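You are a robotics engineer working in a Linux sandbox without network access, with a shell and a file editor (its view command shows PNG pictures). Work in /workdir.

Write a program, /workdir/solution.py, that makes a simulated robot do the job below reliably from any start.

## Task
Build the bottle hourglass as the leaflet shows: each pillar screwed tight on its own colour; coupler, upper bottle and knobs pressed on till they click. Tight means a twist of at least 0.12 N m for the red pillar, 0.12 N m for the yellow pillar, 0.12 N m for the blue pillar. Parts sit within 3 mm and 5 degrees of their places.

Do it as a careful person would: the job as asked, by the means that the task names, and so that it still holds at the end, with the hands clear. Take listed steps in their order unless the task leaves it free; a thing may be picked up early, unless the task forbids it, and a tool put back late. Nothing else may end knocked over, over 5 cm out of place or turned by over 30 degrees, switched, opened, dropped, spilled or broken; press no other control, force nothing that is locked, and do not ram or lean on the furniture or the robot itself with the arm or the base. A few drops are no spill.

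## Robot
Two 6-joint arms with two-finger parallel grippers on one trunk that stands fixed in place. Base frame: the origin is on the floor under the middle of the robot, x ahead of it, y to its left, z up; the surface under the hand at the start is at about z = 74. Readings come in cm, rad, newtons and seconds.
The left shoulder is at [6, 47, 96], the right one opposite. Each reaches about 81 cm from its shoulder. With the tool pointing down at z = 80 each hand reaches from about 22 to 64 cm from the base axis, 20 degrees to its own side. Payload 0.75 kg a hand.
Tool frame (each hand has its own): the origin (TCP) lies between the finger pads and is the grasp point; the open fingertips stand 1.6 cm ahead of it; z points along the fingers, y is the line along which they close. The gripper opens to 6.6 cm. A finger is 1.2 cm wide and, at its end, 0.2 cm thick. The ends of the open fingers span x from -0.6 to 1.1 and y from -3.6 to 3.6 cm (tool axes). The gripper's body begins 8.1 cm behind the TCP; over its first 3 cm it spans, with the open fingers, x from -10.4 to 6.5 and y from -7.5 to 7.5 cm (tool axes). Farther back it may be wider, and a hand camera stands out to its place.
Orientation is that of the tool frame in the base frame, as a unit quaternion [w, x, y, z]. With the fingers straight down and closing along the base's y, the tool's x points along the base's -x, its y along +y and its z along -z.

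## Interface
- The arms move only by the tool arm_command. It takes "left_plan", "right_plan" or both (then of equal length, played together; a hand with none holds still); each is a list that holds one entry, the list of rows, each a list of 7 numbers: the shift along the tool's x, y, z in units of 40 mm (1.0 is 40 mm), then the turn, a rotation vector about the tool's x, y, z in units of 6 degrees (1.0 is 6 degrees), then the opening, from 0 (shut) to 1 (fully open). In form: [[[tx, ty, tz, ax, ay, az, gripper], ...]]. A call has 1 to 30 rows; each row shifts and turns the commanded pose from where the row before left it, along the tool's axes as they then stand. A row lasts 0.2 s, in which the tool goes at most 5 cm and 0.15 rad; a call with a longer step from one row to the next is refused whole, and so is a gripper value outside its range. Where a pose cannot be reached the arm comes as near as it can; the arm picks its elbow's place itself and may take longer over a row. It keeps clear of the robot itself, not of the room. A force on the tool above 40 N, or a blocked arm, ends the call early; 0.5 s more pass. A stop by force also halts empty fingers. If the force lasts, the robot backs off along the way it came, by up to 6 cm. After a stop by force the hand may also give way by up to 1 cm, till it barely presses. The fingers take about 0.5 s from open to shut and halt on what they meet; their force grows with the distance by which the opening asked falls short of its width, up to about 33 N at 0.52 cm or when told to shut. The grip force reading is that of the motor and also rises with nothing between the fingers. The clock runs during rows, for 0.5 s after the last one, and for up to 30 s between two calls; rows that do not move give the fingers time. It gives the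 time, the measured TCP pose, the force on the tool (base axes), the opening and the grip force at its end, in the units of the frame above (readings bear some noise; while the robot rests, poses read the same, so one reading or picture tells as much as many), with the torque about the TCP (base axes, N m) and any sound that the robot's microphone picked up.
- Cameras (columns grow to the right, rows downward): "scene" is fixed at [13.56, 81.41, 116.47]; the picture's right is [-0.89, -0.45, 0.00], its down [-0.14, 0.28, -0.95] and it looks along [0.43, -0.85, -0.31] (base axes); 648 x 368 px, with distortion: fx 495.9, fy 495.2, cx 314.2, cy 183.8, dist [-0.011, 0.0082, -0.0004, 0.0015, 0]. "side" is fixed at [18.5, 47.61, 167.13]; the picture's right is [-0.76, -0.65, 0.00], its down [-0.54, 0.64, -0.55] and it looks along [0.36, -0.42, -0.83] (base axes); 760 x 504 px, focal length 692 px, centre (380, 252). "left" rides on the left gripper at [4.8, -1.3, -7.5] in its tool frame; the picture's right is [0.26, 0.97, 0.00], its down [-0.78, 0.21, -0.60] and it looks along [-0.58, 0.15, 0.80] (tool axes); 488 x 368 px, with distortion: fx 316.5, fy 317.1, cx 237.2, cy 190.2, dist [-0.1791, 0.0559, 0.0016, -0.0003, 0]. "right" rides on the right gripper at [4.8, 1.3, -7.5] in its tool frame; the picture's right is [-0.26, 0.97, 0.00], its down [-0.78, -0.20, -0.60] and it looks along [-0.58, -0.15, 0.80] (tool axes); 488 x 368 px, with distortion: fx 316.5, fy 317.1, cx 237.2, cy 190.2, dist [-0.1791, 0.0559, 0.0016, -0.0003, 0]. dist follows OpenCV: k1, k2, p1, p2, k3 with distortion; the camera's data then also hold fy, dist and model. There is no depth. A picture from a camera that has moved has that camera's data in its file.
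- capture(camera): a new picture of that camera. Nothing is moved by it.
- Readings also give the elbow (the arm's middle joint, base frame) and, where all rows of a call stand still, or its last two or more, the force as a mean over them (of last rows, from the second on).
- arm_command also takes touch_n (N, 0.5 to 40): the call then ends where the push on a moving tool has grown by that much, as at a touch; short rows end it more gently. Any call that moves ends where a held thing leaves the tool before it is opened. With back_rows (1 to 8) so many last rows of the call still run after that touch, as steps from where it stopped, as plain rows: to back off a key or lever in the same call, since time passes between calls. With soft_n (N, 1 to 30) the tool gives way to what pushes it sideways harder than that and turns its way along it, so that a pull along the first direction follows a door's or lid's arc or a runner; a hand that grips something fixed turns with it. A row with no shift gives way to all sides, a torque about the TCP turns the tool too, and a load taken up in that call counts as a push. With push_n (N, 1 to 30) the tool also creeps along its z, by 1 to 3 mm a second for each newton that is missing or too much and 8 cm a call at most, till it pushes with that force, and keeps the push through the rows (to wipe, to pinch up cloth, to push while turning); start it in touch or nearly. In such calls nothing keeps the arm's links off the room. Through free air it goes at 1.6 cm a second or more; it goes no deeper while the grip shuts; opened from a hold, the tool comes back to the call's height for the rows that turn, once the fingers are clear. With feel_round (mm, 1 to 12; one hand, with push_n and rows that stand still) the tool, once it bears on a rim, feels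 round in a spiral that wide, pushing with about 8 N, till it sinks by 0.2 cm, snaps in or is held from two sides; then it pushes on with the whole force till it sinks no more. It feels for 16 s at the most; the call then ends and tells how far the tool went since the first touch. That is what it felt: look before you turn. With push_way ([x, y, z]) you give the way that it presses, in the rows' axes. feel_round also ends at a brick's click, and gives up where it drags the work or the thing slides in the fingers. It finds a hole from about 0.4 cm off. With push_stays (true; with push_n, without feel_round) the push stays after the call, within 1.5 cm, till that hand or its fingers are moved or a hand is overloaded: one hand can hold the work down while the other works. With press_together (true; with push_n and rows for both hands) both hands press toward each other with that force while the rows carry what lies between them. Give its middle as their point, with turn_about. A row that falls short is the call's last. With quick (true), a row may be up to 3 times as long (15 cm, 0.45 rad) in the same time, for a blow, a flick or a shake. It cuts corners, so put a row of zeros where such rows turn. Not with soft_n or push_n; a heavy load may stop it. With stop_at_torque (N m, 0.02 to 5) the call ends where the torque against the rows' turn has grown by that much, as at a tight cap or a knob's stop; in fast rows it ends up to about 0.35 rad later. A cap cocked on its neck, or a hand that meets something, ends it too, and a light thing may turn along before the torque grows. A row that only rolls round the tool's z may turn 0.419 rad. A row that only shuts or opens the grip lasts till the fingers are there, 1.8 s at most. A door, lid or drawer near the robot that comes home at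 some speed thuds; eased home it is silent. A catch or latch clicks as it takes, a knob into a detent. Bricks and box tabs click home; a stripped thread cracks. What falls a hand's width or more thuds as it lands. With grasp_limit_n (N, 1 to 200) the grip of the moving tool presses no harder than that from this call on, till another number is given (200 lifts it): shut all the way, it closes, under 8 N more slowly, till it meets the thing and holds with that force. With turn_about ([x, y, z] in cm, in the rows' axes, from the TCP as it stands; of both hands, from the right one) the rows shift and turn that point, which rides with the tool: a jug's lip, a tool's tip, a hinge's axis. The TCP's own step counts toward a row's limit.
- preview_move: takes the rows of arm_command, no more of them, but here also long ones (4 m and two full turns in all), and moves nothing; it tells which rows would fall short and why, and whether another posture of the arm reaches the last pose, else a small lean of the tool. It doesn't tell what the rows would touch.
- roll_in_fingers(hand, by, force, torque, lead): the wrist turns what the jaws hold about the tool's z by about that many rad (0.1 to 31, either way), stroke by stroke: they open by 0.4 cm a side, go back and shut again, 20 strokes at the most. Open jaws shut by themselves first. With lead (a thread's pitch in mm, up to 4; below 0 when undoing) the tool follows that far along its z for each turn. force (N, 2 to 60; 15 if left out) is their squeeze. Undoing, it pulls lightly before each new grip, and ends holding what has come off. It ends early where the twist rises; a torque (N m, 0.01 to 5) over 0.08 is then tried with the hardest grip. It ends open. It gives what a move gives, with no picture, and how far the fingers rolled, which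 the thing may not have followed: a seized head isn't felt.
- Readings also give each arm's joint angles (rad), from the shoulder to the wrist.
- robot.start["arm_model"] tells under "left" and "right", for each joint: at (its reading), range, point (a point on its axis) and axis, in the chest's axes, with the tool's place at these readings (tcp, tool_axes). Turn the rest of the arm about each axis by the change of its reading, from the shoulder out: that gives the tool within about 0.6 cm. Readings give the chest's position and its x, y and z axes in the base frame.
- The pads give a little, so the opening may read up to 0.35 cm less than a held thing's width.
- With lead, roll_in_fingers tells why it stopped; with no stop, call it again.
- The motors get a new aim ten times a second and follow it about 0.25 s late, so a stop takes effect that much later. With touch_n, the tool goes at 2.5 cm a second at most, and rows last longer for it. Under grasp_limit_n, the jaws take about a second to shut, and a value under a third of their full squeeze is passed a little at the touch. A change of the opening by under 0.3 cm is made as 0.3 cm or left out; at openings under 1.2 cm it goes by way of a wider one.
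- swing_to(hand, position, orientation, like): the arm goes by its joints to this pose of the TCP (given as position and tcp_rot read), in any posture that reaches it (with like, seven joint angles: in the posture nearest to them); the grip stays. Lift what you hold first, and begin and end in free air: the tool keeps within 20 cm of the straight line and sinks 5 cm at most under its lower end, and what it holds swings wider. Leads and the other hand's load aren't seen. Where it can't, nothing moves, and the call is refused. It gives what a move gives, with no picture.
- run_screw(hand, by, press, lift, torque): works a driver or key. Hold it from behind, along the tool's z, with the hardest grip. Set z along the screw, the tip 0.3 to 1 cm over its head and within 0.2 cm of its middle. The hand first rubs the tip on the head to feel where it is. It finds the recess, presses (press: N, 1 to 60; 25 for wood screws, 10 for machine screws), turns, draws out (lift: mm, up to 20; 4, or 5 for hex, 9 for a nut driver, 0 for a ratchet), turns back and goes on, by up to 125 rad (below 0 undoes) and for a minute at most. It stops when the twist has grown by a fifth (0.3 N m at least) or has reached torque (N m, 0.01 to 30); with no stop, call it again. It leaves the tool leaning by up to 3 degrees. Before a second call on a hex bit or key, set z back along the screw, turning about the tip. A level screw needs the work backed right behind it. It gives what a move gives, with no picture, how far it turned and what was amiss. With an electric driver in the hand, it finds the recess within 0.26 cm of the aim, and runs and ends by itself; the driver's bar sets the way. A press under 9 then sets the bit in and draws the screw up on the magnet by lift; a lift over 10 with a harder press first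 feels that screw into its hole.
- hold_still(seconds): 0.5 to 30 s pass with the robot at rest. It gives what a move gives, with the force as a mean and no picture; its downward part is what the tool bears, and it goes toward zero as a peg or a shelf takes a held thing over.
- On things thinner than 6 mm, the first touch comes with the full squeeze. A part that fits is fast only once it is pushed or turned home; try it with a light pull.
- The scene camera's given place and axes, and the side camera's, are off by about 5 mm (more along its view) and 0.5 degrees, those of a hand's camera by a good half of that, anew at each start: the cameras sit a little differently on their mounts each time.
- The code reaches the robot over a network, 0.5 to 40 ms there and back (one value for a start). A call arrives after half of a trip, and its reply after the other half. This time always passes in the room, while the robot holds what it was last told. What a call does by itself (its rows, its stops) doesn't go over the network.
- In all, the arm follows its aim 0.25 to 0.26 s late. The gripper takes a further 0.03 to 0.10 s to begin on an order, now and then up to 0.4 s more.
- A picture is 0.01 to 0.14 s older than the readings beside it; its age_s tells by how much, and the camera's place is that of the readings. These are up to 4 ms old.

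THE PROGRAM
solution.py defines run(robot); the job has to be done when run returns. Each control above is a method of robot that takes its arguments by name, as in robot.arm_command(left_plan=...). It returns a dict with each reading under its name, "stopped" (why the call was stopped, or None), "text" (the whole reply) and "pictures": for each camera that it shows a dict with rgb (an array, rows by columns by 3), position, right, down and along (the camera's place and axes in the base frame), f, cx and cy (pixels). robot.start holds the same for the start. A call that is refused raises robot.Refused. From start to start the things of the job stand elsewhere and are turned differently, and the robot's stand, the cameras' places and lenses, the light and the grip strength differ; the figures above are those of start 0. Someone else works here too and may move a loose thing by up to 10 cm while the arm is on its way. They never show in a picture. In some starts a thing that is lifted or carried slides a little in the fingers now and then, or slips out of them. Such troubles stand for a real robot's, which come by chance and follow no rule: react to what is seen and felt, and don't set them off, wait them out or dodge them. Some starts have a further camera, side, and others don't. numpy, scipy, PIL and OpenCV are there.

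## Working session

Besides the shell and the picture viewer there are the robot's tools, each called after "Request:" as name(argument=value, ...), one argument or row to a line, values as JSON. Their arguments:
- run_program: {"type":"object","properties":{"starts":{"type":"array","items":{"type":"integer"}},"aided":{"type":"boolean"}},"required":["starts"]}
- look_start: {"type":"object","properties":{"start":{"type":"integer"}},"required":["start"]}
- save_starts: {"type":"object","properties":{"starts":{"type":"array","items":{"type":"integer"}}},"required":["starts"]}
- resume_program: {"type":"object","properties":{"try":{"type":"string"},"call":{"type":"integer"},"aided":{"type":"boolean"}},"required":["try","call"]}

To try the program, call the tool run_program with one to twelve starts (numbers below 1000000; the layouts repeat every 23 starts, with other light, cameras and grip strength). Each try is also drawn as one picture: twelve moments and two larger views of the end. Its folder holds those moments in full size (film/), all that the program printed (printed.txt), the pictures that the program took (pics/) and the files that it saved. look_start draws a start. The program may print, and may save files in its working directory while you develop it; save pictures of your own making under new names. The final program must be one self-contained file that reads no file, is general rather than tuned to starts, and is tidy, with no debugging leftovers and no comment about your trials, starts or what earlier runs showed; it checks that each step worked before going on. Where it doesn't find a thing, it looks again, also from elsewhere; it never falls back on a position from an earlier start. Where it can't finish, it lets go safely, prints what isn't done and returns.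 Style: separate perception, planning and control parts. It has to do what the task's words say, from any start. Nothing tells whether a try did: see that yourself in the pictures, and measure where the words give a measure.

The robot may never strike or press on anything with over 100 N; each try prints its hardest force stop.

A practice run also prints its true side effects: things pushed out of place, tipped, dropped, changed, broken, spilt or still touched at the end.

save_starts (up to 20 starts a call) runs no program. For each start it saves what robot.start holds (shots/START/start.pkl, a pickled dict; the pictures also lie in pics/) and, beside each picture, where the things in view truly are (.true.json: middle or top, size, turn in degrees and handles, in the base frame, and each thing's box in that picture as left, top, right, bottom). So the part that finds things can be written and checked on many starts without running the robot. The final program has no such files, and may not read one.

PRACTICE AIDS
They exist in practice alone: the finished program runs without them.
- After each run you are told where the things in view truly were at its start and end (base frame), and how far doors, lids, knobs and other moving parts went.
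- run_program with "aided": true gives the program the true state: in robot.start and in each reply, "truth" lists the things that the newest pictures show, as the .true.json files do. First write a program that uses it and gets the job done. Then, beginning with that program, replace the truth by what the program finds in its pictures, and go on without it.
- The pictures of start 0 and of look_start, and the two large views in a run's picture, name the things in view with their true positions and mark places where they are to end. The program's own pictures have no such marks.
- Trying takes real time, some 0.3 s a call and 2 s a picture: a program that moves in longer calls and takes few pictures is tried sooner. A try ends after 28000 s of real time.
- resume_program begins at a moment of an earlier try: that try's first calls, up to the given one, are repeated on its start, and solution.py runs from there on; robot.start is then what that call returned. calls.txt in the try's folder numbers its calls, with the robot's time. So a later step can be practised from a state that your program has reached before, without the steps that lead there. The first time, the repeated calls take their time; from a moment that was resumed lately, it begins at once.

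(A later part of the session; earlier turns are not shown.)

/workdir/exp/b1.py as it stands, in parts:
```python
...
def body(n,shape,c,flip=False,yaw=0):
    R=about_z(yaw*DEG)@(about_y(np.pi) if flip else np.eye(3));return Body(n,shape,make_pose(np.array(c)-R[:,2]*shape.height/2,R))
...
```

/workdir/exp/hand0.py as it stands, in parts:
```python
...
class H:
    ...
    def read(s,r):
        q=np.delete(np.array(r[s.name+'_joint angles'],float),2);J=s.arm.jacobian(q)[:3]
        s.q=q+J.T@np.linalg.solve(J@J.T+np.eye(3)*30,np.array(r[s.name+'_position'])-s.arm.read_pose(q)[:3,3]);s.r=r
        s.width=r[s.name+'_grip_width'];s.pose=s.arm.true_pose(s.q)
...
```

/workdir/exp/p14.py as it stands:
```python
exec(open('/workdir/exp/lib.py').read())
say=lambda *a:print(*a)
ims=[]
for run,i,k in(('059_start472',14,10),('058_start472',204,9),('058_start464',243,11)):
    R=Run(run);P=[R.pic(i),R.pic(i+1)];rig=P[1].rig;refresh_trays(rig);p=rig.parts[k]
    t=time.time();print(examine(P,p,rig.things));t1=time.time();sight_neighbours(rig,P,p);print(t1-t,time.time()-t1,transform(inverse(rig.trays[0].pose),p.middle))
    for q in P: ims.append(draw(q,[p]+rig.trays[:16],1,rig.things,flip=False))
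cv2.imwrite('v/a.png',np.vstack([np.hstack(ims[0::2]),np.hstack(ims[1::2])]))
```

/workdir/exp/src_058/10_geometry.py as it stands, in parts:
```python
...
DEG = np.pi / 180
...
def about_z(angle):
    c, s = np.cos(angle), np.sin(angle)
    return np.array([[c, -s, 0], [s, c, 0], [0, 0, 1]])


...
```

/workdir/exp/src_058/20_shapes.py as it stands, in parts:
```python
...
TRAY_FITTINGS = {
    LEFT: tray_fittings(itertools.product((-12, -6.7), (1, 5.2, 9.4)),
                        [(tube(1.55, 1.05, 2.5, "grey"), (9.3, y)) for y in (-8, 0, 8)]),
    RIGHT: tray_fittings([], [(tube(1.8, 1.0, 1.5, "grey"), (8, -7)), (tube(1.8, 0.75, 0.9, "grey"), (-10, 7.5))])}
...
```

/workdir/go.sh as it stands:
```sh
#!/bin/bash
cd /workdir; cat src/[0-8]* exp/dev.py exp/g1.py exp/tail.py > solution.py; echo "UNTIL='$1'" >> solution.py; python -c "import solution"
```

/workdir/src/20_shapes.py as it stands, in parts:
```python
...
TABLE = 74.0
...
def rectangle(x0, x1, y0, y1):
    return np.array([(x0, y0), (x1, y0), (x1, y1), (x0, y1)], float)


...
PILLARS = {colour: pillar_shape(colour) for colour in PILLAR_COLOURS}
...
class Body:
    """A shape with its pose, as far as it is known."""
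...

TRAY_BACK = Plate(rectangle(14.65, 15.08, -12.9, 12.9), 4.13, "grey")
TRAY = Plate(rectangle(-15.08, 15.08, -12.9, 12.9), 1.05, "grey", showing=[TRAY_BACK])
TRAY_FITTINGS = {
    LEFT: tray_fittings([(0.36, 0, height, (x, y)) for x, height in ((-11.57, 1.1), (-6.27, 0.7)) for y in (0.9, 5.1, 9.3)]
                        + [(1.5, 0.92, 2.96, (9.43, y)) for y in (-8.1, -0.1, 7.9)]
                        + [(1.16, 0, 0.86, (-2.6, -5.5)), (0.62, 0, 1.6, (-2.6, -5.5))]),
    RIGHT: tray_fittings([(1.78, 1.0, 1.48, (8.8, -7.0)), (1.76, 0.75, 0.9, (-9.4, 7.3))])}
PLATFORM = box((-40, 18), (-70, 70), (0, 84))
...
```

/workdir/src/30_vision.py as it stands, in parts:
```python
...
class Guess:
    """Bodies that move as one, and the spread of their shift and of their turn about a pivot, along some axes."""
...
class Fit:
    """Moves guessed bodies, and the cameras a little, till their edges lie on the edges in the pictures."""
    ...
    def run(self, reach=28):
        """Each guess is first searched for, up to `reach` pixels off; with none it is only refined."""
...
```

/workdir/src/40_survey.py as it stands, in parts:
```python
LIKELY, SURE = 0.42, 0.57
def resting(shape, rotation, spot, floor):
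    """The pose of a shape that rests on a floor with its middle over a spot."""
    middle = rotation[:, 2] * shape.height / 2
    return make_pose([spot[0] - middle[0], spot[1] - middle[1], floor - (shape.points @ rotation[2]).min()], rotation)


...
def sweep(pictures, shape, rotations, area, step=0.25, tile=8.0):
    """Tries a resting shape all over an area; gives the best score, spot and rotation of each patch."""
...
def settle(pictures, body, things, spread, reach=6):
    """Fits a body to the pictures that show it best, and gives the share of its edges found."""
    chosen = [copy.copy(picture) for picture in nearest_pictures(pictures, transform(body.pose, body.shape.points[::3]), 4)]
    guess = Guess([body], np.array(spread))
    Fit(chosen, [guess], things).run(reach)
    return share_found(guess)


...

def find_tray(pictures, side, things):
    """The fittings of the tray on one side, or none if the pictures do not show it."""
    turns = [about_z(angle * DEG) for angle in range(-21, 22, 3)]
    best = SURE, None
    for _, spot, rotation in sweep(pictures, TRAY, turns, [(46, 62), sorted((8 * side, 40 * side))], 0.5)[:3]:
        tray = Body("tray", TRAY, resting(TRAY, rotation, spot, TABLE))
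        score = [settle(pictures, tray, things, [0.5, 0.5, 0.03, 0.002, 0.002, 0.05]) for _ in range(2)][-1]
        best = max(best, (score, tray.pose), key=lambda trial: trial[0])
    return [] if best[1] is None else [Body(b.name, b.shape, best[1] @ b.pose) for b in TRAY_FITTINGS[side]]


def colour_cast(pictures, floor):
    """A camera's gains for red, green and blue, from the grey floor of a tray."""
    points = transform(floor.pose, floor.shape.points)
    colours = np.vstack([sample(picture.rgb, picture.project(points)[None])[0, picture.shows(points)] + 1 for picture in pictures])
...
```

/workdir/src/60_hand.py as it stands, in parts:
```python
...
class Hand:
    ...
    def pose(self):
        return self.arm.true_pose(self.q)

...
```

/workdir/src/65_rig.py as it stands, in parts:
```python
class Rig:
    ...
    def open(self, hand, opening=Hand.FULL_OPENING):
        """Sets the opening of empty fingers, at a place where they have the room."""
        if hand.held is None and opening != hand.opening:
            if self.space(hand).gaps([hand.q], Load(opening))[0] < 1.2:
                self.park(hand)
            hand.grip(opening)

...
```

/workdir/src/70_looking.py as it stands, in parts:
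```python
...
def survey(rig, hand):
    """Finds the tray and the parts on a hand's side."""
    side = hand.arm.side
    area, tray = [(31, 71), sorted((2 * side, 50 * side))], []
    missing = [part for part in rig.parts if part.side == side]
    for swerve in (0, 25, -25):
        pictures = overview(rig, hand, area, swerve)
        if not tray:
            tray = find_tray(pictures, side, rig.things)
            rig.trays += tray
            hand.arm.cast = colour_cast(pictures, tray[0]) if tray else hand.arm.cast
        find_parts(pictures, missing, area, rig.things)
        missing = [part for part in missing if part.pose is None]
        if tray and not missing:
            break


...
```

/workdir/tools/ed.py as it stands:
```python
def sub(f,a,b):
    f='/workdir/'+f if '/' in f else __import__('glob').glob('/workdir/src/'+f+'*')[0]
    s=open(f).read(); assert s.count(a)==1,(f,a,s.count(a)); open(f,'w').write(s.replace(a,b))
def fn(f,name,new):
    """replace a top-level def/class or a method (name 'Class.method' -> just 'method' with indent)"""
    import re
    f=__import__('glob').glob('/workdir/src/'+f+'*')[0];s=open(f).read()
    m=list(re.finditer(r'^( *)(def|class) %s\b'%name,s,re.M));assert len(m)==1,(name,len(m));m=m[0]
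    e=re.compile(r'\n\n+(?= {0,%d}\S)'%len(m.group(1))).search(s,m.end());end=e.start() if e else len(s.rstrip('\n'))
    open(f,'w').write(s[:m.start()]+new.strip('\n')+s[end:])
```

View /workdir/v/b.png

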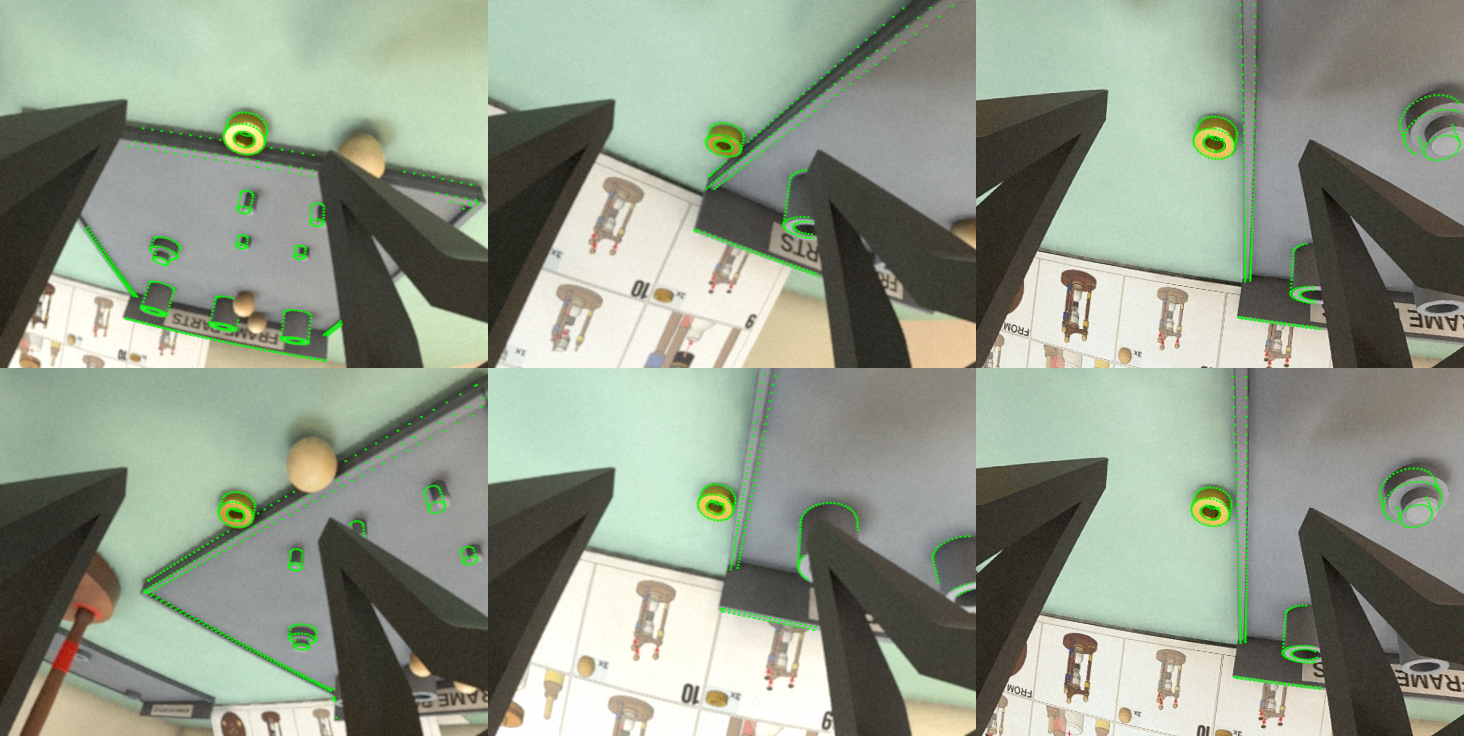

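```bash
cd /workdir; python - <<'E'
exec(open('/workdir/tools/ed.py').read())
sub('20','(0.9, 5.1, 9.3)','(1, 5.2, 9.4)')
sub('20','(-8.1, -0.1, 7.9)','(-8, 0, 8)')
sub('20','(1.16, 0, 0.86, (-2.6, -5.5)), (0.62, 0, 1.6, (-2.6, -5.5))','(1.16, 0, 0.86, (-2.6, -5.4)), (0.62, 0, 1.6, (-2.6, -5.4))')
sub('20','(8.8, -7.0)), (1.76, 0.75, 0.9, (-9.4, 7.3))','(8.8, -6.9)), (1.76, 0.75, 0.9, (-9.4, 7.4))')
sub('20','rectangle(14.65, 15.08, -12.9, 12.9)','rectangle(14.65, 15.08, -12.95, 12.95)')
sub('20','rectangle(-15.08, 15.08, -12.9, 12.9)','rectangle(-15.08, 15.08, -12.95, 12.95)')
E
python exp/p14.py; python exp/p15.py; cat exp/m5.py; cat exp/k6.py
```

```text
0.802428771270422
neighbours [('tray f', 1059, 0.57, array([-0.5 ,  0.2 , -0.07])), ('knob o', 85, 0.77, array([-0.23,  0.06,  0.09]))]
1.8251831531524658 0.7817885875701904 [-16.35   0.56   0.64]
0.7728713441128768
neighbours [('tray f', 429, 0.74, array([-0.67,  0.3 ,  0.11]))]
1.8354668617248535 0.5949890613555908 [  9.71 -14.19   0.47]
0.7899490441031067
neighbours [('tray f', 627, 0.68, array([ 0.12,  0.43, -0.  ]))]
1.8972845077514648 0.6549220085144043 [ -0.44 -14.34   0.53]
{'brass collar', 'sand-filled mini bottle', 'cork cup', 'red pillar', 'yellow pillar', 'neck coupler', 'hourglass foot', 'ball knob', 'empty mini bottle', 'blue pillar', 'three-armed yoke'}
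460 | 0 | l st 0.83: -0.44(0.6) +0.04(0.7) +0.18(0.9) -0.17(0.6) | r st 0.68: -0.38(0.7) +0.12(0.7) +0.08(0.7) -0.02(0.9)
462 | 2 | l st 0.84: -0.56(0.7) +0.01(0.7) +0.26(0.8) -0.29(0.6) | r st 0.57: -0.70(0.6) -0.15(0.7) +0.61(0.7) +0.25(0.9)
464 | 4 | l st 0.88: -0.64(0.8) +0.07(0.8) +0.24(1.0) +0.04(0.9) | r st 0.70: -0.41(0.7) -0.10(0.7) +0.14(0.7) +0.10(0.9)
465 | 5 | l st 0.87: -0.61(0.8) +0.05(0.8) -0.08(0.9) +0.03(0.9) | r st 0.77: -0.33(0.7) -0.09(0.7) +0.08(0.8) +0.42(0.7)
466 | 6 | l st 0.88: -0.15(0.8) +0.05(0.8) +0.22(0.9) +0.06(0.8) | r st 0.71: -0.56(0.8) -0.11(0.8) +0.22(1.0) +0.12(0.9)
471 | 11 | l st 0.85: -0.55(0.6) +0.04(0.7) +0.20(1.0) -0.15(0.6) | r st 0.74: -0.28(0.8) +0.05(0.7) +0.05(0.9) -0.05(0.8)
472 | 12 | l st 0.83: -0.37(0.6) +0.01(0.6) +0.22(0.9) -0.17(0.6) | r st 0.69: -0.27(0.8) +0.13(0.8) +0.05(0.9) -0.07(0.9)
473 | 13 | l st 0.86: -0.59(0.7) +0.05(0.7) +0.27(1.0) +0.02(0.9) | r st 0.73: -0.32(0.6) -0.09(0.7) +0.35(0.5) +0.06(0.8)
474 | 14 | l st 0.83: -0.53(0.7) +0.01(0.7) +0.21(1.0) -0.04(0.6) | r st 0.89: -0.32(0.8) -0.13(0.8) +0.01(0.9) +0.11(0.8)
476 | 16 | l st 0.86: -0.59(0.7) +0.04(0.7) +0.23(0.9) +0.05(0.8) | r st 0.74: +0.07(0.9) +0.05(0.7) +0.05(0.8) +0.17(0.9)
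# survey regression on recorded runs
import os; os.environ['OMP_NUM_THREADS']='1'; os.environ['OPENBLAS_NUM_THREADS']='1'
exec(open('/workdir/exp/lib.py').read())
cv2.setNumThreads(1)
from multiprocessing import Pool
def job(d):
    R=Run(os.path.basename(d));t=[e for e in R.log if e['kind']=='state' and e['tag']=='surveyed'][0]['t'];S=R.state('surveyed')
    hs=[p['h'][0] for p in R.pics if p['t']<=t];k=''.join(hs).index('rl')+1
    T=true_bodies(truth0(R.start%23),align(R,S));out=[]
    for h in S.hands:
        P=[R.pic(i) for i in range(k,len(hs)) if hs[i]==h.name[0]][:9];side=h.arm.side
        parts=[p for p in S.parts if p.side==side]
        for p in parts: p.pose=None
        fl=[b for b in S.trays if b.name=='tray floor' and b.pose[1,3]*side>0]
        if fl: out.append('tray %.2f'%settle(P,Body('tray',TRAY,fl[0].pose),[b for b in S.things if b not in S.trays],[0.5,0.5,0.03,0.002,0.002,0.05]))
        find_parts(P,parts,[(31,71),sorted((2*side,50*side))],S.things);low=1
        for p in parts:
            if p.pose is None: out.append(p.name+' MISSING');continue
            e=min([np.linalg.norm(b.middle-p.middle) for b in T if b.shape is p.shape or {b.shape,p.shape}=={LOWER_CUP,UPPER_CUP}] or [99]);ev=settle(P,Body('',p.shape,p.pose),[b for b in S.things if b is not p],[.1,.1,.1,.01,.01,.01])
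            if e>1.3: out.append('%s WRONG %.1f (%.2f)'%(p.name,e,ev))
            elif ev<0.57: out.append('%s %.2f'%(p.name[:5],ev))
    return R.name,out
if __name__=='__main__':
    with Pool(2) as P:
        for n,o in P.imap(job,sorted(glob.glob('/workdir/runs/'+sys.argv[1]))): print(n,*o,flush=True)
exec(open('/workdir/exp/k4.py').read().split("def job")[0])
def job(s):
    rig=world(s);o=[];f=tr(truth0(s),'foot');rig.foot.pose=make_pose([*f[0][:2],74],rig.foot.pose[:3,:3])
    goal=foot_path(rig.foot,rig.things,rig.left.arm.shoulder)[-1];rig.foot.pose[:2,3]=goal;o.append(goal.round(1))
    for p in rig.parts:
        h=rig.hand_for(p)
        if p.pose is None: o.append(p.name[:4]+'?')
        else:
            t=time.time();T=plan_transfer(rig.space(h,[p],alone=True),p,rig.foot);tl=round(tilt_of(p.pose)/DEG)
            if T is None or T.rest is not None or T.merit<0.3: o.append('%s%s%s:%s'%(p.name[:5],'(%d)'%tl*(tl>5),p.middle[:2].round(0),'NONE' if T is None else '%.2f/%.2f'%(T.stance.merit,T.merit)+('' if T.rest is None else ' REST %.0fs'%(time.time()-t))))
        p.pose=rig.foot.pose@p.seat;rig.frame.append(p)
        try:
            if p.shape is KNOB: way_onto(rig.space(h,alone=True),p,rig.foot,[0],(85,75,65,55),0.6)
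            elif p in rig.loose:
                hand,holder=rig.hands;way=way_to_knurl(rig.space(hand,alone=True),p)
                swept=[b for roll in np.linspace(-2.8,2.8,8) for b in hand.arm.bodies(way[0]+np.eye(6)[5]*roll,3.6)]
                way_onto(Space(holder.arm,rig.space(holder,alone=True).bodies+swept+hand.arm.bodies(way[-1],3.6)),rig.foot,rig.foot,(2.5,4,5),(30,36,27))
        except NoWay as e: o.append('!!'+p.name+':'+str(e)[-30:])
    return s,o
if __name__=='__main__':
    with Pool(2) as P:
        for s,o in P.imap(job,[int(a) for a in sys.argv[1:]] or range(23)): print(s,*o,flush=True)
```

```bash
cd /workdir; python - <<'E'
exec(open('/workdir/tools/ed.py').read())
fn('40','find_tray','''def find_tray(pictures, side, things):
    """The fittings of the tray on one side, or none if the pictures do not show it."""
    turns, spread = [about_z(angle * DEG) for angle in range(-21, 22, 3)], np.array([0.5, 0.5, 0.03, 0.002, 0.002, 0.05])
    best = SURE, None
    for _, spot, rotation in sweep(pictures, TRAY, turns, [(46, 62), sorted((8 * side, 40 * side))], 0.5)[:3]:
        tray = Body("tray", TRAY, resting(TRAY, rotation, spot, TABLE))
        score = [settle(pictures, tray, things, spread) for _ in range(2)][-1]
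        best = max(best, (score, tray.pose), key=lambda trial: trial[0])
    if best[1] is None:
        return []
    fittings = [Body(body.name, body.shape, best[1] @ body.pose) for body in TRAY_FITTINGS[side]]
    Fit([copy.copy(picture) for picture in pictures], [Guess(fittings, spread)], things).run(12)
    return fittings
''')
s=open('exp/m5.py').read()
s=s.replace("""        fl=[b for b in S.trays if b.name=='tray floor' and b.pose[1,3]*side>0]
        if fl: out.append('tray %.2f'%settle(P,Body('tray',TRAY,fl[0].pose),[b for b in S.things if b not in S.trays],[0.5,0.5,0.03,0.002,0.002,0.05]))
""","""        S.trays=[b for b in S.trays if b.pose[1,3]*side<0];F=find_tray(P,side,S.things);S.trays+=F
        pil=[b for b in T if b.shape in PILLARS.values()]
        if side>0: out.append('sock %s'%np.array([min(np.linalg.norm((b.middle-f.middle)[:2]) for f in F) for b in pil]))
""")
open('exp/m5.py','w').write(s)
E
time python exp/m5.py '058*'; time timeout 400 python exp/k6.py 4 12 16 8
```

```text
058_start460 sock [0.15 0.16 0.16]
058_start462 sock [0.41 0.27 0.44]
058_start464 sock [0.19 0.15 0.24]
058_start465 sock [0.12 0.09 0.15] sand  0.55
058_start466 sock [0.1  0.12 0.1 ]
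058_start471 sock [0.08 0.07 0.09]
058_start472 sock [0.15 0.13 0.18]
058_start473 sock [0.08 0.09 0.08]
058_start474 sock [0.12 0.13 0.12]
058_start476 sock [0.01 0.03 0.05]
4 [30.4  2.6]
12 [31.9  3.9] colla[65. 10.]:NONE
16 [30.7  5.1] knob (120)[63. 43.]:0.73/0.26 REST 2s
8 [30.4  3.1] knob (99)[67. 38.]:0.43/0.10 REST 1s
real	2m10.316s
user	4m2.574s
sys	0m0.389s

real	1m8.471s
user	2m13.541s
sys	0m0.084s
```

```bash
cd /workdir; ./go.sh ''; tail -3 solution.py; cat exp/g1.py | head -60; df -h /workdir | tail -1
```

```text
run=guarded(run)
run=guarded(run)
UNTIL=''
def run(robot):
    rig,tag=resume(robot) if robot.start['t']>5 else (Rig(robot),'start')
    rig.setbacks=0;rig.loose={p for p in rig.loose if p.shape not in(COUPLER,EMPTY_BOTTLE)}
    weak=globals().get('WEAK') and int(robot.start['left_position'][0]*100)%WEAK==0;say('weak',weak)
    for p in rig.parts:
        if p.clicks and weak: p.force=5.5
    S=[('start',None),('surveyed',lambda:(persist(rig,look_round),say('missing',[p.name for p in rig.parts if p.pose is None]))),('calibrated',lambda:(persist(rig,place_foot),say('foot',rig.foot.pose[:2,3],np.array(rig.calibration.surprises).round(0))))]
    for p in rig.parts:
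        S+=[('mounted '+p.name,lambda p=p:(persist(rig,fit_up_to,p),report(rig,p.name)))]
    S+=[('clear',lambda:(persist(rig,clear_hands),report(rig,'all')))]
    tag=tag.replace('tight','mounted')
    for name,f in S[[n for n,_ in S].index(tag)+1:]:
        f();checkpoint(name)
        if name==globals().get('UNTIL'): break
run=guarded(run)
/dev/vda        252G  6.0G   76G   8% /
```

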